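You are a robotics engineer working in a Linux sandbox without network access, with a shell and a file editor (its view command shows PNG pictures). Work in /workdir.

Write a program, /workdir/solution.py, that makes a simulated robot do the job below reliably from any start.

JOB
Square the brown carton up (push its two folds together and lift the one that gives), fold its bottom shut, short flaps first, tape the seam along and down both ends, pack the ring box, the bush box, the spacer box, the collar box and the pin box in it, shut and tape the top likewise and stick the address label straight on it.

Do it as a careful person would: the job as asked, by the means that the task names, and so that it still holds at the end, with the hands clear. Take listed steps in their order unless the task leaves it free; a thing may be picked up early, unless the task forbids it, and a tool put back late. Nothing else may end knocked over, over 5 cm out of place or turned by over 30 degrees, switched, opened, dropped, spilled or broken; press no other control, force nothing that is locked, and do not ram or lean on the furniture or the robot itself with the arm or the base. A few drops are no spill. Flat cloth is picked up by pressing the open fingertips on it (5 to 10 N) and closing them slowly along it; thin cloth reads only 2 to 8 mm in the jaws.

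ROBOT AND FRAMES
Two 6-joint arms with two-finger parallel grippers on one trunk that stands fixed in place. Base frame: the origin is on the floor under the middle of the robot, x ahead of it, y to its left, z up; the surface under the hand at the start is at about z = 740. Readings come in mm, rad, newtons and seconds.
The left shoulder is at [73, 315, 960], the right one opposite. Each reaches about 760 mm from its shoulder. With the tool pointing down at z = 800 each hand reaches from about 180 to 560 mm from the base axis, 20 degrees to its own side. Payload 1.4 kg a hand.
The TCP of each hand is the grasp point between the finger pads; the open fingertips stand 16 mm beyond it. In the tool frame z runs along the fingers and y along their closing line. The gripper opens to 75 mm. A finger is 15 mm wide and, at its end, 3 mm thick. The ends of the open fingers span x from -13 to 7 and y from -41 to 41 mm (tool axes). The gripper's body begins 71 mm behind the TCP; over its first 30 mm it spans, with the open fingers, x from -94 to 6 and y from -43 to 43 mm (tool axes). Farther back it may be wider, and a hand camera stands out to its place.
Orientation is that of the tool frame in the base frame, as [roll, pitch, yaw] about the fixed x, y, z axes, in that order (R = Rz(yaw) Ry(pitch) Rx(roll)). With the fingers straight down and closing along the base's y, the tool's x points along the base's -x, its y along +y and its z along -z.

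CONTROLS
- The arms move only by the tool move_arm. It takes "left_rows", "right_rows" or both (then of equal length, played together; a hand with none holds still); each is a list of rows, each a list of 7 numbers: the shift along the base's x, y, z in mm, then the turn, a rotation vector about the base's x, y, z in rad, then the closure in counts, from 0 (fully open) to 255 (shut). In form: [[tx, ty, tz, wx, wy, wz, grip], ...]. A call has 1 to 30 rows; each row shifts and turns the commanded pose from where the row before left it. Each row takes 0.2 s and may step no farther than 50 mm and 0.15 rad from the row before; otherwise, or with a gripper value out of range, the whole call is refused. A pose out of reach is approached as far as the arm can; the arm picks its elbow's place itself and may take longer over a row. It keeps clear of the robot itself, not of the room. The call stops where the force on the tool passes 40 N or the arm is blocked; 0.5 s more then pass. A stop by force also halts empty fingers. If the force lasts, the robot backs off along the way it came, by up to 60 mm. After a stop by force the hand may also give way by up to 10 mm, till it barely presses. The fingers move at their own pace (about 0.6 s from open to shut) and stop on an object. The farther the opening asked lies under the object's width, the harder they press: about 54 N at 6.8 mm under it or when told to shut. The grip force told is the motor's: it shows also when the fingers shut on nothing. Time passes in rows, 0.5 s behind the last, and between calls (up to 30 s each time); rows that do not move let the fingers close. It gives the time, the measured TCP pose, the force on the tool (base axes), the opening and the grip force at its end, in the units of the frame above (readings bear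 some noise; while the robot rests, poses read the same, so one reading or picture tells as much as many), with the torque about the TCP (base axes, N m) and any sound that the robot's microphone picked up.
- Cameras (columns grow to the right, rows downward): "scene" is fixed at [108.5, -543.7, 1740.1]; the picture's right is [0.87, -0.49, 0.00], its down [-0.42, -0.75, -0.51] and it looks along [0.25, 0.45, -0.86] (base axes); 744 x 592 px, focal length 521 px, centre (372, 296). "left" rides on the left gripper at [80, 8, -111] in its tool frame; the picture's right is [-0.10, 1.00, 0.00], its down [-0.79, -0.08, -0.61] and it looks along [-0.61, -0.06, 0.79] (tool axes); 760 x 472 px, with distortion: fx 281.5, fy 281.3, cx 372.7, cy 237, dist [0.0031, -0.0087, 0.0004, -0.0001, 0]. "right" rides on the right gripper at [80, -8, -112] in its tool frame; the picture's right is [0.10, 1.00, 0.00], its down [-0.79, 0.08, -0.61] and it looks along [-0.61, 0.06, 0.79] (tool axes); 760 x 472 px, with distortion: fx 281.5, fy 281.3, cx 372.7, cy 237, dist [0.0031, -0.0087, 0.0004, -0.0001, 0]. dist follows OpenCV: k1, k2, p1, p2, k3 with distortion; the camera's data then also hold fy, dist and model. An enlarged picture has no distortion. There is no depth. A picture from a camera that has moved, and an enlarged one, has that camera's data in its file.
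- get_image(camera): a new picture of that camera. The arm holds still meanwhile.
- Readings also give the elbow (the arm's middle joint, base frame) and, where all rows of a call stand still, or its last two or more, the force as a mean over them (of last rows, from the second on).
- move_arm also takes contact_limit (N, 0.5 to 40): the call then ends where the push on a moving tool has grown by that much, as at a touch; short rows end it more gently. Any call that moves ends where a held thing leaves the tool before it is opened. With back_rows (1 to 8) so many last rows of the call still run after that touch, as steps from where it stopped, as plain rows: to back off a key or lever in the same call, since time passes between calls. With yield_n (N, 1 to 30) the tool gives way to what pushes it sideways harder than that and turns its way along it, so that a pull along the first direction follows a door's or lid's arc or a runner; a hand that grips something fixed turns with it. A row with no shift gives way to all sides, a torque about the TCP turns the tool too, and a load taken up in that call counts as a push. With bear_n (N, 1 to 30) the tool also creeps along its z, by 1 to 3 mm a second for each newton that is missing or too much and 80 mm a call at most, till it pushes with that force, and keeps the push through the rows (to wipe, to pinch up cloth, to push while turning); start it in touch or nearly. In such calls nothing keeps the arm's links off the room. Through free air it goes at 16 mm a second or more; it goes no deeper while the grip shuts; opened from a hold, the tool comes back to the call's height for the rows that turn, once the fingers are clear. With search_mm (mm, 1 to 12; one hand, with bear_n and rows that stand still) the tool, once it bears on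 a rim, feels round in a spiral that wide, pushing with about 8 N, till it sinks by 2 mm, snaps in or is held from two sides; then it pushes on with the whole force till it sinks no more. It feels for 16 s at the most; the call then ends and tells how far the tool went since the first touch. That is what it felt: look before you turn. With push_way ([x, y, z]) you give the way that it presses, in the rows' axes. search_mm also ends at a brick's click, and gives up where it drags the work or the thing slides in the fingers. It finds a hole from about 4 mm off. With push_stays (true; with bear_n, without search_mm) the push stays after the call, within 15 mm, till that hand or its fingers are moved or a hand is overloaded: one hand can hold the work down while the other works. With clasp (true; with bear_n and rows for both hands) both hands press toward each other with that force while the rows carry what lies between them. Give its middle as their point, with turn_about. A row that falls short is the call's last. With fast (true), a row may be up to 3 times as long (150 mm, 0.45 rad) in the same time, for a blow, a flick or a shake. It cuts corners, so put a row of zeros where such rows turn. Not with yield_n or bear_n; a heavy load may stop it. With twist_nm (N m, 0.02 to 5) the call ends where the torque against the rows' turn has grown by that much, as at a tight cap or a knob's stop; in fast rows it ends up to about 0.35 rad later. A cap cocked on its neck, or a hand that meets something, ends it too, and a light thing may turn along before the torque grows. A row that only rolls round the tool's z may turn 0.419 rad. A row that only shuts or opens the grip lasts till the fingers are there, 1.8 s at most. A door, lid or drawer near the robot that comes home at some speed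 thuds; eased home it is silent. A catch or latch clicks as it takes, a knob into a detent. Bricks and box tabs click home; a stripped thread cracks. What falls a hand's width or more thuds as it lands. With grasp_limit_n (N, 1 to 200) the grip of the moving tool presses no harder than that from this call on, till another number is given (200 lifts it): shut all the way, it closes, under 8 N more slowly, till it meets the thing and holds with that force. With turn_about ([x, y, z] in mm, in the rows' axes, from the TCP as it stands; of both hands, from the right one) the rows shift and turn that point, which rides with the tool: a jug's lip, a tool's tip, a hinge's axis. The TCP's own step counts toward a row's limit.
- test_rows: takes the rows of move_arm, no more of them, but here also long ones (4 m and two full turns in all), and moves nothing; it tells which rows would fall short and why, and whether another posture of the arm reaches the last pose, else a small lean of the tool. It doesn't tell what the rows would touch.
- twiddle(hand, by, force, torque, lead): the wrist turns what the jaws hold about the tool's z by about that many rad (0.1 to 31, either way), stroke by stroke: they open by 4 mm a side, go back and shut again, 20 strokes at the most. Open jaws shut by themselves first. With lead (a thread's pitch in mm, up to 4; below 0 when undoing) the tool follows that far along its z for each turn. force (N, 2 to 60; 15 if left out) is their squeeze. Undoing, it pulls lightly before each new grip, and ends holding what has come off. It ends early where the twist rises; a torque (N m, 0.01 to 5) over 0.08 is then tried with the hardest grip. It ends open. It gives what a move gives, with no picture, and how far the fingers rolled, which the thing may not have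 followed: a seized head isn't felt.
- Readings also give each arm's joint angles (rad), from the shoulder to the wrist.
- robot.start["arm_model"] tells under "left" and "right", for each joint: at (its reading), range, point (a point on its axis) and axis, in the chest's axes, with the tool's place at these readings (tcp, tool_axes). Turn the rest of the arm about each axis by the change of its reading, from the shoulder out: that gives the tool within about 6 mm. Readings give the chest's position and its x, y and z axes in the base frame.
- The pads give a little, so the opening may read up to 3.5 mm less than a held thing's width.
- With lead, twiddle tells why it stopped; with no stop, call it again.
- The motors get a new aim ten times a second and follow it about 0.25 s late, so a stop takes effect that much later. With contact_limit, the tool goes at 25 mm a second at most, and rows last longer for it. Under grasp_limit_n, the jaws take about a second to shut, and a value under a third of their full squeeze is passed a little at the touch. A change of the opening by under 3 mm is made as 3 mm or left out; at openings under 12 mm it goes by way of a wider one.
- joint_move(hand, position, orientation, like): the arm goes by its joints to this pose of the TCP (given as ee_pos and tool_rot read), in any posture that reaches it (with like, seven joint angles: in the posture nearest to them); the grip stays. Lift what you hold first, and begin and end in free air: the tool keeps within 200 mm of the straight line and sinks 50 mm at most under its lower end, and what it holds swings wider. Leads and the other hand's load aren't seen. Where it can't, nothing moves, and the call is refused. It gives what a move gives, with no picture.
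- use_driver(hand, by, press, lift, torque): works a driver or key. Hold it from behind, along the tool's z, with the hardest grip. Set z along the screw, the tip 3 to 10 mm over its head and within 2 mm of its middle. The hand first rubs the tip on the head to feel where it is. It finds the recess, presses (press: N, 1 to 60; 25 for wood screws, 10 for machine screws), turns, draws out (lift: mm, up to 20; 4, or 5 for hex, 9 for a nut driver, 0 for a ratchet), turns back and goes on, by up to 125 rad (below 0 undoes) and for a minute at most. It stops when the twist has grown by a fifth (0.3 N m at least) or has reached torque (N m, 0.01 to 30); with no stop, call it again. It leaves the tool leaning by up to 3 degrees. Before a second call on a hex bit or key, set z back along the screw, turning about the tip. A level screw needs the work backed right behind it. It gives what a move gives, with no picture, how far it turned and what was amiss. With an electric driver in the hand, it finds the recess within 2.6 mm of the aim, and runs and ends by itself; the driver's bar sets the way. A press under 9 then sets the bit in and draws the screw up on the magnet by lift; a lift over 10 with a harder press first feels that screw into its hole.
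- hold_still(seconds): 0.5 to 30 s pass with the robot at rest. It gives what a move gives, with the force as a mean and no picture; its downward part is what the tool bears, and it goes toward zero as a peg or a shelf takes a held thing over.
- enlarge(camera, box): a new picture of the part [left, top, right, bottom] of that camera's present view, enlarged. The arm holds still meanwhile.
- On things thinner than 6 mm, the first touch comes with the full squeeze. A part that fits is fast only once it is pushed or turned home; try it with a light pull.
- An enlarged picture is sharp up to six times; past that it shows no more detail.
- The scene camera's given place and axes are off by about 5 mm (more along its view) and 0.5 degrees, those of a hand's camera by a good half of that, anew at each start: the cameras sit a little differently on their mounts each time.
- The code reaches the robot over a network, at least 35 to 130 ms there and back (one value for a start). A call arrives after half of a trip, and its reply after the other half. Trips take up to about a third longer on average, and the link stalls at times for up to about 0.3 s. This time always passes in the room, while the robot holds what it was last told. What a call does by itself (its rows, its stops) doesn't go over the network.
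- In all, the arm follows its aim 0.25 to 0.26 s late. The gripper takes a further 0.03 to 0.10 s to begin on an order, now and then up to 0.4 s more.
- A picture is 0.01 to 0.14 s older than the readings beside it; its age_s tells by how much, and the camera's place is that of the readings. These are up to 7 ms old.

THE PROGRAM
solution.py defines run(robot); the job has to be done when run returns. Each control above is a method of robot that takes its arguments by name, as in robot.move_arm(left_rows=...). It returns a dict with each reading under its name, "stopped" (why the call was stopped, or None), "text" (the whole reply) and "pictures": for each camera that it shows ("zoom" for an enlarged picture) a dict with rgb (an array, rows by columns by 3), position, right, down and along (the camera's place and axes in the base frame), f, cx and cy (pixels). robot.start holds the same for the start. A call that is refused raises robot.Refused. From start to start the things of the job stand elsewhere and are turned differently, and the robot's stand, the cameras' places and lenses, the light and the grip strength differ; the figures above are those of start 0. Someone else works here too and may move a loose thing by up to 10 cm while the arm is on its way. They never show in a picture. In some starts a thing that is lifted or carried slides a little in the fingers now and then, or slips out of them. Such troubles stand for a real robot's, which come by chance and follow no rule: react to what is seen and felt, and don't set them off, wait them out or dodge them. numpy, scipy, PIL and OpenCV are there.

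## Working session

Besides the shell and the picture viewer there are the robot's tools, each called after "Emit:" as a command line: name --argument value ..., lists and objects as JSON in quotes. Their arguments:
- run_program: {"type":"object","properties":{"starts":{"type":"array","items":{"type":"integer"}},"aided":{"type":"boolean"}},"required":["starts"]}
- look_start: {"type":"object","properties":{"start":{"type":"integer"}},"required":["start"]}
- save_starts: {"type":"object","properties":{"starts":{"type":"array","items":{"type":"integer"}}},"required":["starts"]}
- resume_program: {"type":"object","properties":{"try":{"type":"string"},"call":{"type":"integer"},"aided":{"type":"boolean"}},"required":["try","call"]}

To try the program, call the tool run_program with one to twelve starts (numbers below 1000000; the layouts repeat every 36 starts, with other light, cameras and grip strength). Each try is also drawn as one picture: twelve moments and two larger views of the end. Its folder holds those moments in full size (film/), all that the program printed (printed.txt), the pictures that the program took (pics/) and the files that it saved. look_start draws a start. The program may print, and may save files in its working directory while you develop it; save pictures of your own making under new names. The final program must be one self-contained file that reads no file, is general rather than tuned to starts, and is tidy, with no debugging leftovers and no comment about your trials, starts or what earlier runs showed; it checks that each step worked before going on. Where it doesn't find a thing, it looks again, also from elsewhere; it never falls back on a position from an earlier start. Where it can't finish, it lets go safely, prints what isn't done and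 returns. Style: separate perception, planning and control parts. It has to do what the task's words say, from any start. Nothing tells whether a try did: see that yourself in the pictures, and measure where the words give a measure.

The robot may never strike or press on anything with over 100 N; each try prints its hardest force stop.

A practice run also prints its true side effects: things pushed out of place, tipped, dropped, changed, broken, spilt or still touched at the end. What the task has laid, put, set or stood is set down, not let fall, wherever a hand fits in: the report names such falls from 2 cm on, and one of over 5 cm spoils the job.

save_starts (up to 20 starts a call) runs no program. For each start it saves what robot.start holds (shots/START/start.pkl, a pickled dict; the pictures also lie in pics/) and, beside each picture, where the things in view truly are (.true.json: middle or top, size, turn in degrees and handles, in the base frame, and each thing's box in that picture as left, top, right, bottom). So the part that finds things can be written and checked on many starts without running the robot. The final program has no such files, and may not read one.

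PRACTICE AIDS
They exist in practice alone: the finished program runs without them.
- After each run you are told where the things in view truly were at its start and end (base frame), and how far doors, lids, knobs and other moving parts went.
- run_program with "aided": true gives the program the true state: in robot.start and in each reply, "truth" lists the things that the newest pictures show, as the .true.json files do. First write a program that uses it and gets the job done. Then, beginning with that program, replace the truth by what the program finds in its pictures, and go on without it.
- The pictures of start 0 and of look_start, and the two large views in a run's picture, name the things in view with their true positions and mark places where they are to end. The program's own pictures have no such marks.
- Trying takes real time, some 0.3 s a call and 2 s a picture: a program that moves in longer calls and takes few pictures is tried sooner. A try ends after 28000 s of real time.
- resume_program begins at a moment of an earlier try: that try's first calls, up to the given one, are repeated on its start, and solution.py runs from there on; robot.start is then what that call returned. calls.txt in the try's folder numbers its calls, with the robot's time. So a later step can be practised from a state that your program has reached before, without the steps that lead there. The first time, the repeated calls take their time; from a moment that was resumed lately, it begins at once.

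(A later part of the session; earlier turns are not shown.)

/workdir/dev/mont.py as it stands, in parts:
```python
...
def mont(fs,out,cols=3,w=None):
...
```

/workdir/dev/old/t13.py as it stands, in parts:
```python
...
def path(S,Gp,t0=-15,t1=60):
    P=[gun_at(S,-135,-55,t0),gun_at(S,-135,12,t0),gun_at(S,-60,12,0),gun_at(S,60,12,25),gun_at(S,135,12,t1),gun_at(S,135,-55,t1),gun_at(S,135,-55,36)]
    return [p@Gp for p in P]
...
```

```bash
cd /workdir; cat src/30_plan.py src/32_carton_plan.py
```

```text
# =============================================================================
# Planning: free space and ways through it
# =============================================================================

Body = namedtuple('Body', 'hand q gap carried')        # carried: solids in the tool frame


def body_points(body):
    return np.vstack([hand_points(body.gap)] + [solid.points(20.0) for solid in body.carried])


def body_solids(body):
    tool = tool_pose(body.hand, body.q)
    return arm_solids(body.hand, body.q, body.gap) + [solid._replace(pose=tool @ solid.pose) for solid in body.carried]


def room_at(hand, q, on_tool, solids):
    """How far the arm is from the solids and the table."""
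    points = arm_points(hand, q, on_tool)
    return min(clearance(points, solids), points[:, 2].min() - TABLE)


def margin(hand, poses):
    return min(solve_arm(hand, pose)[1] for pose in poses)


def joint_span(q0, q1):
    """Roughly how far any part of the arm moves between two postures (mm)."""
    return float(np.abs(q1 - q0) @ vec(8, 7, 6, 4, 3.5, 2.5))


def joint_line(q0, q1, step=30.0):
    count = int(joint_span(q0, q1) / step) + 1
    return [q0 + (q1 - q0) * (i + 1) / count for i in range(count)]


def plan_way(body, goal, solids, wanted=28.0):
    """Postures from the body's to the goal posture that keep clear of the solids, or None."""
    hand, start, on_tool = body.hand, body.q, body_points(body)
    ends = [(q, room_at(hand, q, on_tool, solids) - 2) for q in (start, goal)]

    def free(q):
        needed = min([wanted] + [room + 0.08 * joint_span(q, end) for end, room in ends])
        return room_at(hand, q, on_tool, solids) >= needed

    def passable(q0, q1):
        line = joint_line(q0, q1)
        return all(free(q) for q in line[2::5] + [q for i, q in enumerate(line) if i % 5 != 2])

    if passable(start, goal):
        return [goal]
    dice = np.random.default_rng(0)
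    trees = [[(start, [start])], [(goal, [goal])]]
    for attempt in range(900):
        grown, other = trees[attempt % 2], trees[1 - attempt % 2]
        spread = 0.4 + attempt / 150
        q = start + (goal - start) * dice.uniform(-0.1, 1.1) if attempt % 4 < 2 else grown[dice.integers(len(grown))][0]
        q = q + spread * (dice.normal(size=6) * vec(12, 14, 16, 18, 10, 10) - vec(0, 10, 0, 0, 0, 0))
        q = np.clip(q, np.maximum(LIMITS[:, 0] + 8, vec(-80, -25, 35, -90, 0, -120)), LIMITS[:, 1] - 8)
        near, trail = min(grown, key=lambda node: joint_span(node[0], q))
        if not free(q) or not passable(near, q):
            continue
        grown.append((q, trail + [q]))
        for end, rest in sorted(other, key=lambda node: joint_span(node[0], q))[:2]:
            if passable(q, end):
                way = trail + [q] + rest[::-1]
                return shortened(way[::-1] if attempt % 2 else way, passable)[1:]
    return None


def shortened(way, passable):
    """The way with its corners cut wherever that is passable."""
    for _ in range(2):
        way = [q for a, b in zip(way, way[1:]) for q in (a, (a + b) / 2)] + way[-1:]
        out, i = way[:1], 0
        while i < len(way) - 1:
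            i = next(j for j in range(len(way) - 1, i, -1) if j == i + 1 or passable(way[i], way[j]))
            out.append(way[i])
        way = out[::-1]
    return way


# =============================================================================
# Planning: how the hands work the carton
# =============================================================================

CLASP_GAP = 64.0


def clasp_pose(hand, spot, pitch, slant):
    """Both fingertips on an end wall at spot (x, z), in the carton's frame.

    The fingers slant toward the way that pitch names; with a slant above 0 their flat side faces the wall."""
    side = SIDE[hand]
    along = vec(cos(pitch), 0, -sin(pitch))
    fingers = cos(slant) * vec(0, -side, 0) + sin(slant) * along
    return placed((spot[0], side * (LENGTH / 2 + 3), spot[1]), axes(fingers, -along), (5 if slant > 0 else -8, 0, 16))


def off_wall(hand, clasp, distance):
    return clasp.shifted(0, SIDE[hand] * distance, 0)


def best_clasp(hand, carton, path, spot, solids):
    """The clasp that has most room all along the carton's path, and that room."""
    own, on_tool = carton.at(ORIGIN).solids(), hand_points(CLASP_GAP)
    options = []
    for pitch, slant in product(range(-180, 180, 10), (-25, -15, 20, 30, 40, 48)):
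        clasp = clasp_pose(hand, spot, pitch, slant)
        away = off_wall(hand, clasp, 28)
        poses = [path[0] @ away, path[-1] @ away] + [frame @ clasp for frame in path]
        if margin(hand, poses[:2]) > 0:
            options.append((min(margin(hand, poses), 25 - abs(slant - 25) / 10), clasp, poses))
    best = (-1e3, None)
    for score, clasp, poses in sorted(options, key=lambda option: -option[0]):
        if score > best[0]:
            score = min([score, clearance(clasp.at(PALM), own)]
                        + [room_at(hand, solve_arm(hand, pose)[0], on_tool, solids) for pose in poses])
            best = max(best, (score, clasp), key=lambda option: option[0])
    return best[1], best[0]


def slide_path(carton, goal):
    return [carton.pose.toward(goal, share) for share in np.linspace(0, 1, 5)]


def tumble_path(carton, goal):
    """A quarter turn forward about the carton's length, just clear of the table, that ends at goal (x, y, yaw)."""
    start = flat_pose(carton.pose.p[0], carton.pose.p[1], heading(carton.pose))
    tilt = start.R.T @ carton.pose.R
    path = []
    for angle in np.linspace(0, 90, 10):
        level = start.toward(flat_pose(*goal), angle / 90)
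        path.append(carton.at(Pose(level.p, level.R @ rot_y(angle) @ tilt)).rested().pose.shifted(0, 0, 13))
    return [carton.pose] + path + [path[-1].shifted(0, 0, -13)]


def heading(pose):
    """The yaw of a carton whose y is level."""
    return deg(math.atan2(-pose.R[0, 1], pose.R[1, 1]))


def gun_over(seam, u, z, lean):
    """The gun with its roller at (u, z) in the seam's frame and its handle leaning toward +u."""
    x, y = vec(-sin(lean), 0, -cos(lean)), vec(-cos(lean), 0, sin(lean))
    return seam @ placed((u, 0, z), np.column_stack([x, y, np.cross(x, y)]), ROLLER)


def roof_pose(seam, u, z):
    """The open left hand astride the seam."""
    return seam @ placed((u, 0, z), axes((-sin(48), 0, -cos(48)), (1, 0, 0)), (3, 0, 16))


def best_prop(seam, solids):
    """Where the left fingertips can press on the carton with most room from the solids."""
    on_tool, best = hand_points(10), (-1e3, None)
    for u, w, yaw, lean, roll in product((-30, 0, 30), (-30, 0, 30), (-45, -30, -15), (28, 36, 44), (-80, -50, 0)):
        pose = placed(seam.at(u, w, 0), rot_z(yaw) @ rot_y(-lean) @ DOWN @ rot_z(roll), TIP)
        q, spare = solve_arm('left', pose)
        if 2 * spare > best[0]:
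            room = min(2 * spare, clearance(arm_points('left', q, on_tool), solids), 50) - lean / 4 - abs(w) / 10
            best = max(best, (room, pose), key=lambda option: option[0])
    return best[1]
```

```bash
cd /workdir; cat src/40_ctrl.py src/50_moves.py src/60_job.py
```

```text
# =============================================================================
# Control: soft arms with friction
# =============================================================================

JOINT_READINGS = [0, 1, 3, 4, 5, 6]
JOINT_STIFFNESS = vec(80, 80, 80, 10, 10, 10)             # N m per rad
JOINT_DRAG = vec(0.33, 0.27, 0.35, 0.50, 0.72, 0.75)      # degrees that friction holds a joint back ...
DRAG_BY_LOAD = vec(0.09, 0.095, 0.09, 0.33, 0.33, 0.33)   # ... and more for each N m that it bears
JOINT_SAG = vec(0.05, -0.08, -0.28, 0.1, 0, 0)
LINK_WEIGHTS = ((11.8, (0, 0, 132)), (9.8, (130, 0, 50)), (4.4, (70, 0, 40)), (3.9, (30, 0, 0)), (7.4, (-40, 0, -80)))
ROW_TIME, ROW_SHIFT, ROW_TURN, CALL_ROWS = 0.2, 48.0, 8.3, 30
OPEN, SHUT, FULL_GAP = 0, 255, 75.0


def closure(gap):
    return int(round(np.clip(SHUT * (1 - gap / FULL_GAP), OPEN, SHUT)))


def wrench(pose, force, tool_point):
    """Force and torque about the TCP for a force that the tool exerts at one of its points."""
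    return np.r_[force, np.cross(pose.R @ np.asarray(tool_point, float), force) / 1000]


def weight_torques(hand, q):
    """What the arm's own weight asks of the shoulder, elbow and wrist."""
    links = arm_links(hand, q)
    way = links[0].R[:, 0] * cos(q[1]) + links[0].R[:, 2] * sin(q[1])
    torques = np.zeros(6)
    for j in range(3):
        torques[j + 1] = -sum(weight * (link.at(middle) - links[j].p) @ way
                              for link, (weight, middle) in list(zip(links, LINK_WEIGHTS))[j:]) / 1000
    return torques


class Arm:
    """One arm's state: where it is wanted, what was sent and what it reads."""

    def __init__(self, hand, reply):
        self.hand = hand
        self.offset = np.zeros(6)       # true joint angles less the read ones
        self.lead = np.zeros(6)         # added to the command to overcome friction
        self.torque = np.zeros(6)       # what the joints are asked to exert on the world
        self.load = None                # weight and its middle (tool frame) of what is carried
        self.carried = []               # its shape (tool frame)
        self.grip = OPEN
        self.take(reply)
        self.forget_command()

    def take(self, reply):
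        self.read = np.degrees(np.array(reply[self.hand + '_joint angles'])[JOINT_READINGS])
        self.opening = float(reply[self.hand + '_finger_gap'])
        self.force = np.array(reply[self.hand + '_force'], float)

    def forget_command(self):
        """Take the arm's present place as its command, as after a stop."""
        self.lead, self.torque = np.zeros(6), np.zeros(6)
        self.aim = self.pose
        self.sent = tool_pose(self.hand, self.read)

    @property
    def q(self):
        return self.read + self.offset

    @property
    def pose(self):
        return tool_pose(self.hand, self.q)

    @property
    def body(self):
        return Body(self.hand, solve_arm(self.hand, self.aim)[0], self.opening, self.carried)

    @property
    def miss(self):
        """Joint angles still missing to the aim."""
        return solve_arm(self.hand, self.aim)[0] - self.q

    def drag(self, q):
        return JOINT_DRAG + DRAG_BY_LOAD * np.abs(weight_torques(self.hand, q) + self.torque)

    def command(self, q):
        q = q - self.offset + JOINT_SAG + self.lead + np.degrees(self.torque / JOINT_STIFFNESS)
        return tool_pose(self.hand, np.clip(q, LIMITS[:, 0] + 0.3, LIMITS[:, 1] - 0.3))

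    def commands(self, path, push):
        """Poses to send so that the tool truly follows path while exerting push(pose)."""
        before = solve_arm(self.hand, self.aim)[0]
        before -= np.clip(self.miss, -0.6, 0.6)
        torque, out = self.torque, []
        for i, pose in enumerate(path):
            q = solve_arm(self.hand, pose)[0]
            asked = push(pose) if push else np.zeros(6)
            if self.load:
                asked = asked + wrench(pose, self.load[0] * UP, self.load[1])
            share = min(1.0, (i + 1) / min(3, len(path)))
            self.torque = torque + share * (jacobian(self.hand, q).T @ asked - torque)
            drag = 0.95 * self.drag(q)
            self.lead = np.clip(self.lead + 5 * (q - before), -drag, drag)
            out.append(self.command(q))
            before = q
        self.aim = path[-1]
        return out

    def nudges(self):
        """Poses to send that ease each joint up to its aim."""
        q, miss = solve_arm(self.hand, self.aim)[0], self.miss
        drag, way = self.drag(q), np.sign(miss)
        short = way * self.lead > 0.7 * drag
        lead = np.where(short, self.lead + 0.9 * miss, 0.85 * drag * way)
        lead = np.clip(np.where(np.abs(miss) > 0.15, lead, self.lead), -3.5, 3.5)
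        start, out = self.lead, []
        for share in (0.55, 0.8, 0.93, 1.0):
            self.lead = start + share * (lead - start)
            out.append(self.command(q))
        return out


def timed(routes, speed, turn_speed):
    """Sample the hands' routes (equally many waypoints each) once a row, easing in and out."""
    count = len(next(iter(routes.values())))
    spans = []
    for i in range(count - 1):
        gaps = [route[i].gap(route[i + 1]) for route in routes.values()]
        spans.append(max(1e-6, max(max(d / speed, a / turn_speed) for d, a in gaps)))
    marks = np.r_[0, np.cumsum(spans)]
    rows = int(math.ceil(marks[-1] / ROW_TIME + 1.2))
    weights = np.ones(rows)
    weights[0], weights[-1] = 0.6, 0.3
    if rows > 3:
        weights[-2] = 0.7
    places = np.interp(np.cumsum(weights) / weights.sum() * marks[-1], marks, np.arange(count))
    paths = {}
    for hand, route in routes.items():
        index = np.minimum(places.astype(int), count - 2)
        paths[hand] = [route[i].toward(route[i + 1], s - i) for i, s in zip(index, places)]
    return paths


class Rig:
    """Both arms and the cameras."""

    def __init__(self, robot):
        self.robot = robot
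        self.arms = {hand: Arm(hand, robot.start) for hand in SIDE}
        self.stopped, self.heard = None, ''

    def __getitem__(self, hand):
        return self.arms[hand]

    def call(self, name, **arguments):
        reply = getattr(self.robot, name)(**arguments)
        if 'left_joint angles' in reply:
            for arm in self.arms.values():
                arm.take(reply)
        text = reply.get('text') or ''
        self.heard += ''.join(line for line in text.split('\n') if line.startswith('heard'))
        self.stopped = reply.get('stopped') or ('out of reach' if 'out of reach' in text else None)
        return reply

    def send(self, commands, **options):
        """Play the commanded poses; too long steps are split. False if the robot stopped early."""
        rows, self.heard = {hand: [] for hand in commands}, ''
        for step in zip(*commands.values()):
            gaps = [self[hand].sent.gap(pose) for hand, pose in zip(commands, step)]
            parts = max(1, int(math.ceil(max(max(d / ROW_SHIFT, a / ROW_TURN) for d, a in gaps))))
            for hand, pose in zip(commands, step):
                arm = self[hand]
                row = np.r_[pose.p - arm.sent.p, to_rotvec(pose.R @ arm.sent.R.T)] / parts
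                rows[hand] += [[float(v) for v in row] + [int(arm.grip)]] * parts
                arm.sent = pose
        total = len(next(iter(rows.values())))
        for first in range(0, total, CALL_ROWS):
            self.call('move_arm', **{hand + '_rows': part[first:first + CALL_ROWS] for hand, part in rows.items()},
                      **options)
            if self.stopped:
                for hand in commands:
                    self[hand].forget_command()
                return False
        return True

    def move(self, speed=150.0, turn=32.0, push=None, rest=0, **routes):
        """Move along straight lines through the given waypoints, hands in step."""
        routes = {hand: [route] if isinstance(route, Pose) else list(route) for hand, route in routes.items()}
        longest = max(len(route) for route in routes.values())
        routes = {hand: [self[hand].aim] + route + route[-1:] * (longest - len(route))
                  for hand, route in routes.items()}
        paths = timed(routes, speed, turn)
        return self.send({hand: self[hand].commands(path + path[-1:] * rest, (push or {}).get(hand))
                          for hand, path in paths.items()})

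    def swing(self, speed=210.0, turn=42.0, **ways):
        """Move through the given postures along straight lines in joint space."""
        routes = {}
        for hand, way in ways.items():
            way = np.array([self[hand].body.q] + list(way))
            marks = np.cumsum([0] + [joint_span(a, b) + 1e-6 for a, b in zip(way, way[1:])])
            places = np.linspace(0, marks[-1], 41)[1:]
            postures = np.column_stack([np.interp(places, marks, angles) for angles in way.T])
            routes[hand] = [tool_pose(hand, q) for q in postures]
        return self.move(speed, turn, **routes)

    def settle(self, *hands, within=1.5, tries=2):
        """Nudge free hands until they read where they are wanted."""
        for _ in range(tries):
            gaps = {hand: self[hand].aim.gap(self[hand].pose) for hand in hands}
            commands = {hand: self[hand].nudges() for hand, (distance, angle) in gaps.items()
                        if distance > within or angle > within / 2}
            if not commands or not self.send(commands):
                break

    def jaws(self, rows=1, limit=None, **gaps):
        """Set the openings (mm) while the arms stand still."""
        for hand, gap in gaps.items():
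            self[hand].grip = closure(gap)
        options = {} if limit is None else {'grasp_limit_n': limit}
        return self.send({hand: [self[hand].sent] * rows for hand in gaps}, **options)

    def home_command(self, hand, goal):
        """Go by the joints to goal, which makes the robot's command known exactly."""
        arm = self[hand]
        q = solve_arm(hand, goal)[0] - arm.offset
        sent = tool_pose(hand, q)
        self.call('joint_move', hand=hand, position=[float(v) for v in sent.p],
                  orientation=[float(v) for v in Rotation.from_matrix(sent.R).as_euler('xyz')],
                  like=[float(v) for v in np.radians(np.insert(q, 2, 0.0))])
        arm.forget_command()
        if not self.stopped:
            arm.aim, arm.sent, arm.lead = goal, sent, np.zeros(6)



# =============================================================================
# Control: moves that know the room
# =============================================================================

def pressing(force, tool_point=TIP):
    return lambda pose: wrench(pose, force, tool_point)


class Mover:
    """Moves the arms among the things on the table."""

    def __init__(self, rig, world):
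        self.rig, self.world = rig, world

    def around(self, hand, *left_out):
        """What a hand has to keep clear of."""
        return self.world.solids(*left_out) + body_solids(self.rig[OTHER[hand]].body)

    def travel(self, **goals):
        """Take free hands to their goals by ways that touch nothing."""
        rig = self.rig
        postures = {hand: solve_arm(hand, goal)[0] for hand, goal in goals.items()}
        ways = {hand: plan_way(rig[hand].body, q, self.around(hand)) for hand, q in postures.items()}
        if len(ways) == 2 and all(ways.values()) and self.keep_apart(ways):
            return self.check(rig.swing(**ways))
        for count, hand in enumerate(sorted(ways, key=lambda hand: ways[hand] is None)):
            way = plan_way(rig[hand].body, postures[hand], self.around(hand)) if count else ways[hand]
            way = way or plan_way(rig[hand].body, postures[hand], self.around(hand), 10.0)
            if not way:
                raise Trouble('no free way for the %s hand' % hand)
            self.check(rig.swing(**{hand: way}))

    def keep_apart(self, ways):
        """Whether the arms stay apart if they go their ways at once."""
        lines = {}
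        for hand, way in ways.items():
            body = self.rig[hand].body
            lines[hand] = [body._replace(q=q) for a, b in zip([body.q] + way, way) for q in joint_line(a, b)]
        on_tool = body_points(lines['left'][0])
        for share in np.linspace(0, 0.999, 14):
            left, right = (lines[hand][int(share * len(lines[hand]))] for hand in SIDE)
            if clearance(arm_points('left', left.q, on_tool), body_solids(right)) < 35:
                return False
        return True

    def move(self, *arguments, **routes):
        self.check(self.rig.move(*arguments, **routes))

    def check(self, went_through):
        if not went_through:
            raise Stopped(self.rig.stopped)

    def carry(self, path, spot, squeeze=9.0):
        """Clasp the carton's end walls between the hands and take it along the path."""
        rig, carton = self.rig, self.world.carton
        clasps = {}
        for hand in SIDE:
            clasps[hand], room = best_clasp(hand, carton, path, spot, self.world.solids('carton'))
            if room < -3:
                raise Trouble('the %s hand cannot clasp the carton' % hand)

        def both(*frames, off=0.0):
            return {hand: [frame @ off_wall(hand, clasp, off) for frame in frames] for hand, clasp in clasps.items()}

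        def squeezing(hand):
            inward = clasps[hand].R.T @ vec(0, -SIDE[hand] * squeeze, 0)
            return lambda pose: wrench(pose, pose.R @ inward + 0.6 * UP, TIP)

        push = {hand: squeezing(hand) for hand in SIDE}
        rig.jaws(left=CLASP_GAP, right=CLASP_GAP)
        self.travel(**{hand: poses[0] for hand, poses in both(path[0], off=28).items()})
        self.move(60, **both(path[0], off=7))
        rig.settle(*SIDE)
        self.move(30, push=push, rest=2, **both(path[0]))
        self.move(85, 25, push=push, **both(*path[1:-1]))
        self.move(35, 20, push=push, **both(path[-1]))
        self.world.carton = carton.at(path[-1])
        self.move(30, rest=1, **both(path[-1], off=3))
        self.move(80, **both(path[-1], off=28))


# =============================================================================
# The job, step by step
# =============================================================================

TAPE_GRASP = Pose(vec(45, 0, 0), rot_z(180) @ DOWN)       # the right hand in the gun's frame
TAB, WALL = 54.0, LENGTH / 2 + 2.7 + ROLLER_RADIUS        # the roller's way down an end wall, and its u there
START_LEAN, END_LEAN = -15.0, 62.0


class Taper:
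    """Runs the tape gun over the carton: up the right end, along the seam and down the left end."""

    def __init__(self, mover, grasp):
        self.mover, self.rig, self.grasp = mover, mover.rig, grasp
        self.seam = mover.world.carton.seam
        self.prop, self.weight = None, 0.0      # the left hand's pose on the carton and its push

    @property
    def roller(self):
        return self.seam.local((self.rig['right'].pose @ self.grasp.inverse()).at(ROLLER))

    def hand(self, u, z, lean):
        return gun_over(self.seam, u, z, lean) @ self.grasp

    def roll(self, *places, push=(0, 0), speed=35, rest=0):
        """Move the roller through places (u, z, lean), pushing along u and z. Gives what was heard."""
        routes = {'right': [self.hand(*place) for place in places]}
        pushes = {'right': pressing(self.seam.R @ vec(push[0], 0, push[1]), self.grasp.inverse().at(ROLLER))}
        if self.prop:
            routes['left'] = self.prop
            pushes['left'] = pressing(self.seam.R @ vec(-0.4 * push[0], 0, -self.weight))
        self.mover.move(speed, push=pushes, rest=rest, **routes)
        return self.rig.heard

    def anchor(self, axis, expected):
        """Shift the seam's frame to where the roller feels the carton."""
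        self.seam = self.seam.shifted(self.seam.R[:, axis] * (self.roller[axis] - expected))
```

```bash
cd /workdir; cat dev/dev.py; cat dev/e11.py; cat dev/build.py dev/lib.py dev/mont.py dev/last.py; cat dev/ba.py dev/ba2.py
```

```text
# ---------------- dev only
import pickle, base64, os, sys
np.set_printoptions(precision=1, suppress=True, linewidth=200)
KNOWN={6:([0.14,0.95,-0.28,-0.25,-0.52,-1.55],[-0.34,0.66,0.22,-0.6,0,-3.18]),13:([0.49,0.29,-0.11,1.12,0.37,1.68],[-0.87,0,0.13,1.19,-1.94,-1.8])}
def plain(o):
    if isinstance(o,Pose): return ('POSE',o.p,o.R)
    if isinstance(o,(Block,Drum)): return [plain(v) for v in o]
    if isinstance(o,dict): return {k:plain(v) for k,v in o.items()}
    if isinstance(o,list): return [plain(v) for v in o]
    return o
def unplain(o):
    if isinstance(o,tuple) and len(o)==3 and isinstance(o[0],str) and o[0]=='POSE': return Pose(o[1],o[2])
    if isinstance(o,dict): return {k:unplain(v) for k,v in o.items()}
    if isinstance(o,list): return [unplain(v) for v in o]
    return o
class Dev(Rig):
    def __init__(s,robot,start=None,say=False):
        Rig.__init__(s,robot); s.n=0; s.T={}; s.log={}; s.mem={}; s.say=say; s.t=0; s.calls=[]
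        s.scene={k:v for k,v in (robot.start.get('pictures') or {}).get('scene',{}).items() if k!='rgb'}
        if RESUME:
            st=unplain(pickle.loads(base64.b64decode(RESUME)))
            for h in SIDE:
                s[h].__dict__.update(st['arms'][h])
            s.n=st['n']; s.T=st['T']; s.mem=st['mem']; s.scene=st['scene']
            for h in SIDE: s[h].carried=[(Block if len(c)==2 else Drum)(*c) for c in s[h].carried]
        elif start in KNOWN:
            for h,o in zip(SIDE,KNOWN[start]): s[h].offset=vec(*o); s[h].forget_command()
        for t in robot.start.get('truth') or []: s.T[t['name']]=t
    def call(s,name,**a):
        r=Rig.call(s,name,**a); s.n+=1; s.t=r.get('time_s',s.t)
        for t in r.get('truth') or []: s.T[t['name']]=t
        s.calls.append((s.n,name,{k:v for k,v in r.items() if k!='pictures'}))
        for l in (r.get('text') or '').split('\n'):
            if 'out of reach' in l or 'sound' in l.lower() or 'heard' in l or 'microphone' in l: print('  !!',s.n,l[:200])
        if r.get('stopped'): print('  !! stopped',s.n,r['stopped'])
        return r
    def mark(s,what=''):
        s.log[s.n]=pickle.dumps(plain(dict(arms={h:dict(s[h].__dict__) for h in SIDE},n=s.n,T=s.T,mem=s.mem,scene=s.scene)))
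        if what: print('== mark',s.n,what,'t',s.t)
    def save(s): s.mark(); pickle.dump((s.log,s.calls),open('log.pkl','wb'))
    def send(s,commands,**o):
        ok=Rig.send(s,commands,**o); s.mark()
        if s.say:
            for h in commands:
                a=s[h]; print(s.n,h[0].upper(),a.pose.p,'e',a.pose.p-a.aim.p,'dq',-a.miss,'g%.0f'%a.opening)
        return ok
    def move(s,speed=150.0,turn=32.0,push=None,rest=0,**routes):
        for h,r in routes.items():
            for p in ([r] if isinstance(r,Pose) else r):
                q,m=solve_arm(h,p)
                if m<1: print('  !! reach',h,p.p,q,round(m,1)); break
        return Rig.move(s,speed,turn,push,rest,**routes)
    def shot(s,cam='scene'):
        r=s.call('get_image',camera=cam)['pictures'][cam]; s.mark(); return r
    def zoom(s,X,rr):
        p=s.scene; d=np.array(X,float)-p['position']; z=d@p['along']; u=p['cx']+p['f']*(d@p['right'])/z; v=p['cy']+p['f']*(d@p['down'])/z; h=rr*p['f']/z
        W,H=744,592
        r=s.call('enlarge',camera='scene',box=[int(max(0,u-h*W/H)),int(max(0,v-h)),int(min(W,u+h*W/H)),int(min(H,v+h))])['pictures']['zoom']; s.mark(); return r
    def see(s,X,rr=260):
        s.T={k:v for k,v in s.T.items() if 'now' not in v}; s.zoom(X,rr); s.angles()
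    def angles(s):
        c=s.T.get('brown carton',{})
        short=lambda k: ''.join(w[0] for w in k.split()[2:4])
        print('   #%d'%s.n,' '.join('%s=%.0f'%(short(k),t['now']) for k,t in sorted(s.T.items(),key=lambda a:a[0].split()[3:4]+a[0].split()[2:3]) if 'now' in t),c.get('centre'),c.get('size'),c.get('yaw'),c.get('tilt'))
def guarded(f):
    def run(robot):
        import traceback
        g=Dev(robot,START)
        try: f(g)
        except Exception: traceback.print_exc(file=sys.stdout)
        g.save()
    return run
def tipzoom(g,h,w=110): 
    g.call('enlarge',camera=h,box=[372-w,200-int(w*.62),372+w,200+int(w*.62)]); g.mark()
def force(*F): return lambda pose: np.r_[vec(*F),0,0,0]

def gun_pose(g):
    t=g.T['red tape gun']; return flat_pose(*t['centre'][:2],t['yaw'],t['centre'][2])@Pose(vec(-93,-17.5,0),np.eye(3))
def look_pose(at,frm,h='left',roll=0):
    d=unit(vec(*at)-vec(*frm)); R=axes(d,-UP if abs(d[2])<0.95 else vec(-1,0,0))@rot_z(roll)@rot_y(17)
    return placed(frm,R,(80,0,-111))
def flat_frame(g):
    t=g.T['brown carton']; return flat_pose(t['centre'][0],t['centre'][1],t['yaw']+90)
def opened(g): return max([abs(t['now']-(180 if 'back' in k else 0)) for k,t in g.T.items() if 'wall' in k] or [0])
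class TW:
    """world from truth"""
    def __init__(s,g,carton=None): s.g=g; s.carton=carton; s.held=set()
    def things(s):
        g=s.g; S={}
        for k,t in g.T.items():
            if k.endswith('box'): S[k]=[Block(flat_pose(*t['centre'][:2],t['yaw'],t['centre'][2]),vec(*t['size'])/2)]
        if 'red tape gun' in g.T: S['gun']=gun_solids(gun_pose(g))
        if 'address label' in g.T and 'feeder' not in g.mem:
            t=g.T['address label']; g.mem['feeder']=flat_pose(*t['centre'][:2],t['yaw']+90)
        if 'feeder' in g.mem: S['feeder']=[block(g.mem['feeder'],(-57,-60,0),(90,60,76))]
        if s.carton: S['carton']=s.carton.solids()
        return S
    def solids(s,*out): return STAND+[x for k,v in s.things().items() if k not in out and k not in s.held for x in v]
def true_carton(g,upper,lower,sgn):
    t=g.T['brown carton']; Y=flat_pose(*t['centre'][:2],t['yaw']+90)
    return Carton(Y@Pose(vec(87*sgn,0,0),np.eye(3)),upper,lower).rested()
SURVEY=[(35,7,84,76,86,-18),(30,-14,129,9,114,-64),(21,-10,103,49,81,-11),(10,5,135,-35,75,100),(4,23,70,78,58,-77),(2,11,72,75,91,2),(2,-2,100,80,90,-2),
(-8,33,59,71,83,-58),(-12,28,67,70,120,60),(-20,2,130,-15,55,-100),(-29,11,76,73,85,-14),(-38,3,96,78,90,-20),(-39,-16,125,27,43,41),(-46,6,100,70,45,-64)]
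class Unknown:
    def solids(s,*a): return STAND+[block(ORIGIN,(170,-900,700),(1000,900,880)),block(ORIGIN,(630,-700,700),(1000,700,1030))]
@guarded
def run(g):
    M=Mover(g,Unknown()); g.mem['views']=V=[]
    def shoot():
        for h in SIDE:
            g.call('get_image',camera=h); V.append((h,g[h].read.copy(),g[h].lead.copy()))
    for h in SIDE: g.home_command(h,g[h].pose.shifted(0,0,15))
    for a,b in zip(SURVEY,SURVEY[::-1]):
        M.travel(left=tool_pose('left',vec(*a)),right=tool_pose('right',vec(*b))); shoot()
import sys,glob,pickle,base64
# build.py exp.py start [run call]
exp=sys.argv[1]; start=int(sys.argv[2]); res=''
if len(sys.argv)>3:
    d=glob.glob('/workdir/runs/%s*'%sys.argv[3]); d=[x for x in d if x.endswith('start%d'%start)] or d
    log,_=pickle.load(open(d[0]+'/log.pkl','rb')); res=base64.b64encode(log[int(sys.argv[4])]).decode(); print(d[0])
src=''.join(open(f).read() for f in sorted(glob.glob('/workdir/src/*.py')))
src+='\nSTART=%d\nRESUME=%r\n'%(start,res)+open('/workdir/dev/dev.py').read()
for e in exp.split(','): src+=open('/workdir/dev/%s.py'%e).read()
open('/workdir/solution.py','w').write(src); compile(src,'solution.py','exec')
import glob
for _f in sorted(glob.glob('/workdir/src/*.py')): exec(compile(open(_f).read(),_f,'exec'))
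START=None;RESUME=''
exec(open('/workdir/dev/dev.py').read())
import sys,glob,os
from PIL import Image,ImageDraw
def mont(fs,out,cols=3,w=None):
    ims=[Image.open(f).convert('RGB') for f in fs]
    w=w or 760
    ims=[im.resize((w,int(im.height*w/im.width)),Image.LANCZOS) if im.width!=w else im for im in ims]
    rows=[ims[i:i+cols] for i in range(0,len(ims),cols)]
    H=[max(i.height for i in r) for r in rows]
    W=Image.new('RGB',(cols*w,sum(H))); y=0;k=0
    for r,h in zip(rows,H):
        for i,im in enumerate(r):
            ImageDraw.Draw(im).text((4,2),os.path.basename(fs[k]),fill=(255,255,0)); k+=1
            W.paste(im,(i*w,y))
        y+=h
    W.save(out)
if __name__=='__main__':
    # mont.py run pattern cols w
    run=sys.argv[1]
    d=sorted(glob.glob('/workdir/runs/*'),key=os.path.getmtime)[-1] if run=='-' else glob.glob(f'/workdir/runs/{run}*')[0]
    fs=[]
    for pat in sys.argv[2].split(','): fs+=sorted(glob.glob(f'{d}/pics/{pat}.png'))
    fs=[f for f in fs if '/000_' not in f] or fs
    mont(fs,'/workdir/view/m.png',int(sys.argv[3]) if len(sys.argv)>3 else 3,int(sys.argv[4]) if len(sys.argv)>4 else 660)
    print(d,len(fs))
import glob,sys,os
sys.path.insert(0,'/workdir/dev'); from mont import mont
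# last.py n cols w [pattern] [run]
d=sorted(glob.glob('/workdir/runs/%s*'%(sys.argv[5] if len(sys.argv)>5 else '')))[-1]; fs=sorted(glob.glob(d+'/pics/%s.png'%(sys.argv[4] if len(sys.argv)>4 else '*zoom')))[-int(sys.argv[1]):]
mont(fs,'/workdir/view/m.png',int(sys.argv[2]),int(sys.argv[3])); print(d,len(fs))
exec(open('/workdir/dev/rect.py').read())
import sys
from scipy.optimize import least_squares
from scipy.sparse import lil_matrix
run=sys.argv[1]
L=pickle.load(open(run+'/log.pkl','rb'))
ent=[e for e in L if e['what'].startswith('pic')]
fs=sorted(f for f in glob.glob(run+'/pics/*.png') if '/000_' not in f)
views=[]
for e,f in zip(ent,fs):
    cam=e['what'][4:]; assert cam in f
    p=loadpic(f); p['cam']=cam; p['f_']=f
    if cam!='scene': p['q']=np.array(e['r'][cam+'_joint angles'])[[0,1,3,4,5,6]]; p['F']=e['r'][cam+'_force']
    elif any(v['cam']=='scene' for v in views): continue
    views.append(p)
for cam in SIDE:
    p=loadpic(run+f'/pics/000_{cam}.png'); p['cam']=cam; p['f_']='0'; p['q']=np.array(L[0]['r'][cam+'_joint angles'])[[0,1,3,4,5,6]]; views.append(p)
sift=cv2.SIFT_create(4000,contrastThreshold=0.012)
def und(p,uv):
    K=np.array([[p['f'],0,p['cx']],[0,p.get('fy',p['f']),p['cy']],[0,0,1]])
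    return cv2.undistortPoints(uv.reshape(-1,1,2).astype(np.float64),K,np.array(p.get('dist',[0]*5),float)).reshape(-1,2)
for p in views:
    g=cv2.cvtColor(p['rgb'],cv2.COLOR_RGB2GRAY); m=np.full(g.shape,255,np.uint8)
    if p['cam']!='scene': cv2.fillPoly(m,[np.array([[130,472],[130,330],[290,185],[460,185],[620,330],[620,472]])],0)
    k,d=sift.detectAndCompute(g,m); p['uv']=np.array([x.pt for x in k])+0.25; p['d']=np.sqrt(d/(d.sum(1,keepdims=True)+1e-9)).astype(np.float32); p['xy']=und(p,p['uv'])
    p['R']=np.c_[p['right'],p['down'],p['along']]
    u,_,vt=np.linalg.svd(p['R']); p['R']=u@vt
bf=cv2.BFMatcher(); pairs=[]
for i,a in enumerate(views):
    for j in range(i+1,len(views)):
        b=views[j]
        mm=[m for m,n in bf.knnMatch(a['d'],b['d'],k=2) if m.distance<0.72*n.distance]
        if len(mm)<12: continue
        ia=np.array([m.queryIdx for m in mm]); ib=np.array([m.trainIdx for m in mm])
        E,inl=cv2.findEssentialMat(a['xy'][ia],b['xy'][ib],np.eye(3),cv2.RANSAC,0.999,1.0/281)
        if inl is None or inl.sum()<12: continue
        inl=inl.ravel()>0; pairs.append((i,j,ia[inl],ib[inl]))
print(len(pairs),'pairs')
par={}
def find(x):
    while par.setdefault(x,x)!=x: par[x]=par[par[x]]; x=par[x]
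    return x
for i,j,ia,ib in pairs:
    for x,y in zip(ia,ib): par[find((i,x))]=find((j,y))
tr={}
for x in list(par): tr.setdefault(find(x),[]).append(x)
tr=[t for t in tr.values() if len(t)>=3 and len({v for v,_ in t})==len(t)]
print(len(tr),'tracks')
for p in views: del p['rgb'],p['d']
pickle.dump((views,tr),open(run+'/tracks.pkl','wb'))
exec(open('/workdir/dev/rect.py').read())
import sys
from scipy.optimize import least_squares
np.set_printoptions(precision=2)
run=sys.argv[1]
views,tr=pickle.load(open(run+'/tracks.pkl','rb'))
vi=np.array([v for t in tr for v,_ in t]); ti=np.array([k for k,t in enumerate(tr) for _ in t]); xy=np.array([views[v]['xy'][x] for t in tr for v,x in t])
ray=np.c_[xy,np.ones(len(xy))]; ray/=np.linalg.norm(ray,axis=1,keepdims=True)
W=np.ones(len(vi))
def resid(Rs,Cs):
    d=np.einsum('nij,nj->ni',Rs[vi],ray); c=Cs[vi]
    P=(np.eye(3)-d[:,:,None]*d[:,None,:])*W[:,None,None]
    A=np.zeros((len(tr),3,3)); b=np.zeros((len(tr),3)); np.add.at(A,ti,P); np.add.at(b,ti,np.einsum('nij,nj->ni',P,c))
    X=np.linalg.solve(A+1e-7*np.eye(3),b[...,None])[...,0]
    e=X[ti]-c; dist=np.linalg.norm(e,axis=1,keepdims=True)
    return np.cross(e/dist,d)*281,X,dist[:,0]
for p in views:
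    if p['cam']!='scene':
        t,R=fk(p['cam'],p['q']); p['mR']=R.T@p['R']; p['mt']=R.T@(p['position']-t)
def poses(x,free):
    Rs=[];Cs=[]
    for k,p in enumerate(views):
        if p['cam']=='scene': Rs.append(rm(x[24:27])@p['R']); Cs.append(p['position']+x[27:30]*100); continue
        o=0 if p['cam']=='left' else 12
        dq=x[o:o+6]+(x[30+6*k:36+6*k] if free else 0)
        t,R=fk(p['cam'],p['q']+dq); Rs.append(R@rm(x[o+6:o+9])@p['mR']); Cs.append(t+R@(p['mt']+x[o+9:o+12]*100))
    return np.array(Rs),np.array(Cs)
pri=np.r_[[1/.05]*6,[1/.005]*3,[1/.03]*3]; pri=np.r_[pri,pri,[1/.009]*3,[1/.05]*3]*0.5
x=np.zeros(30)
for free,sc in ((0,8),(0,4),(1,3),(1,1),(1,.6),(1,.5)):
    if free and len(x)==30: x=np.r_[x,np.zeros(6*len(views))]; pri=np.r_[pri,[0.5/.01]*6*len(views)]
    for _ in range(4):
        r,X,dist=resid(*poses(x,free)); e=np.linalg.norm(r,axis=1); w=1/(1+(e/sc)**2); W=w*(500/np.maximum(dist,200))**2+1e-6
    f=lambda x: np.r_[(resid(*poses(x,free))[0]*np.sqrt(w)[:,None]).ravel(),x*pri]
    x=least_squares(f,x,max_nfev=4).x
    r,X,dist=resid(*poses(x,free)); print(free,np.percentile(np.linalg.norm(r,axis=1),[25,50,75,90]))
    print(np.degrees(x[:9]),x[9:12]*100,np.degrees(x[12:21]),x[21:24]*100,np.degrees(x[24:27]),x[27:30]*100)
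Rs,Cs=poses(x,1)
for cam in SIDE:
  for k,p in enumerate(views):
    if p['cam']==cam:
        o=0 if cam=='left' else 12; dq=x[o:o+6]+x[30+6*k:36+6*k]
        print(cam,(vi==k).sum(),np.round(np.degrees(p['q'])),'dq',np.degrees(dq),'tcp',fk(cam,p['q']+dq)[0]-fk(cam,p['q'])[0],'rot %.1f'%deg(np.linalg.norm(rv(Rs[k]@p['R'].T))))
pickle.dump((x,Rs,Cs,X),open(run+'/ba.pkl','wb'))
```

```bash
cd /workdir; ls runs/060_start0 runs/060_start0/pics; cat runs/060_start0/pics/$(ls runs/060_start0/pics | grep json | sed -n 5p); head -c 1500 runs/060_start0/printed.txt; du -sh runs; df -h . | tail -1
```

```text
runs/060_start0:
calls.txt
film
film.png
log.pkl
pics
printed.txt
solution.py

runs/060_start0/pics:
000_left.json
000_left.png
000_right.json
000_right.png
000_scene.json
000_scene.png
005_left.json
005_left.png
006_right.json
006_right.png
008_left.json
008_left.png
009_right.json
009_right.png
012_left.json
012_left.png
013_right.json
013_right.png
016_left.json
016_left.png
017_right.json
017_right.png
020_left.json
020_left.png
021_right.json
021_right.png
025_left.json
025_left.png
026_right.json
026_right.png
029_left.json
029_left.png
030_right.json
030_right.png
032_left.json
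032_left.png
033_right.json
033_right.png
036_left.json
036_left.png
037_right.json
037_right.png
041_left.json
041_left.png
042_right.json
042_right.png
045_left.json
045_left.png
046_right.json
046_right.png
049_left.json
049_left.png
050_right.json
050_right.png
052_left.json
052_left.png
053_right.json
053_right.png
056_left.json
056_left.png
057_right.json
057_right.png
{"position": [213.7, -520.5, 1017.3], "right": [-0.4816, 0.8572, 0.1821], "down": [0.2184, -0.0838, 0.9723], "along": [0.8487, 0.508, -0.1469], "f": 281.5, "cx": 372.7, "cy": 237.0, "fy": 281.3, "dist": [0.0031, -0.0087, 0.0004, -0.0001, 0], "model": "radial", "age_s": 0.034}885M	runs
/dev/vda        252G  2.6G   79G   4% /
```

```bash
cd /workdir; python3 -c "
import sys,glob; sys.path.insert(0,'dev'); from mont import mont
fs=sorted(glob.glob('runs/060_start0/pics/*left.png'))[1:]
mont(fs,'view/m.png',4,490)
fs=sorted(glob.glob('runs/060_start0/pics/*right.png'))[1:]
mont(fs,'view/m2.png',4,490)
"; cat runs/060_start0/calls.txt | head -70 | cut -c1-150 | tail -8; cat runs/060_start0/pics/000_right.json; cat runs/060_start3/pics/000_right.json;  cat runs/060_start3/pics/000_left.json
```

```text
39 65.1 s get_image
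40 65.2 s get_image
41 68.0 s move_arm
42 68.2 s get_image
43 68.4 s get_image
44 71.5 s move_arm
45 71.5 s get_image
46 71.7 s get_image
{"position": [220.2, -404.6, 1093.9], "right": [-0.0876, 0.9961, 0.0001], "down": [0.7988, 0.0702, 0.5975], "along": [0.5953, 0.0524, -0.8018], "f": 281.5, "cx": 372.7, "cy": 237.0, "fy": 281.3, "dist": [0.0031, -0.0087, 0.0004, -0.0001, 0], "model": "radial", "age_s": 0.036}{"position": [223.4, -396.4, 1068.3], "right": [-0.0896, 0.9959, -0.0017], "down": [0.7995, 0.073, 0.5962], "along": [0.594, 0.0521, -0.8028], "f": 281.5, "cx": 372.7, "cy": 237.0, "fy": 281.3, "dist": [0.0031, -0.0087, 0.0004, -0.0001, 0], "model": "radial", "age_s": 0.103}{"position": [220.8, 265.3, 1133.5], "right": [0.1022, 0.9947, 0.0108], "down": [0.7833, -0.0871, 0.6156], "along": [0.6132, -0.0545, -0.788], "f": 281.5, "cx": 372.7, "cy": 237.0, "fy": 281.3, "dist": [0.0031, -0.0087, 0.0004, -0.0001, 0], "model": "radial", "age_s": 0.097}
```

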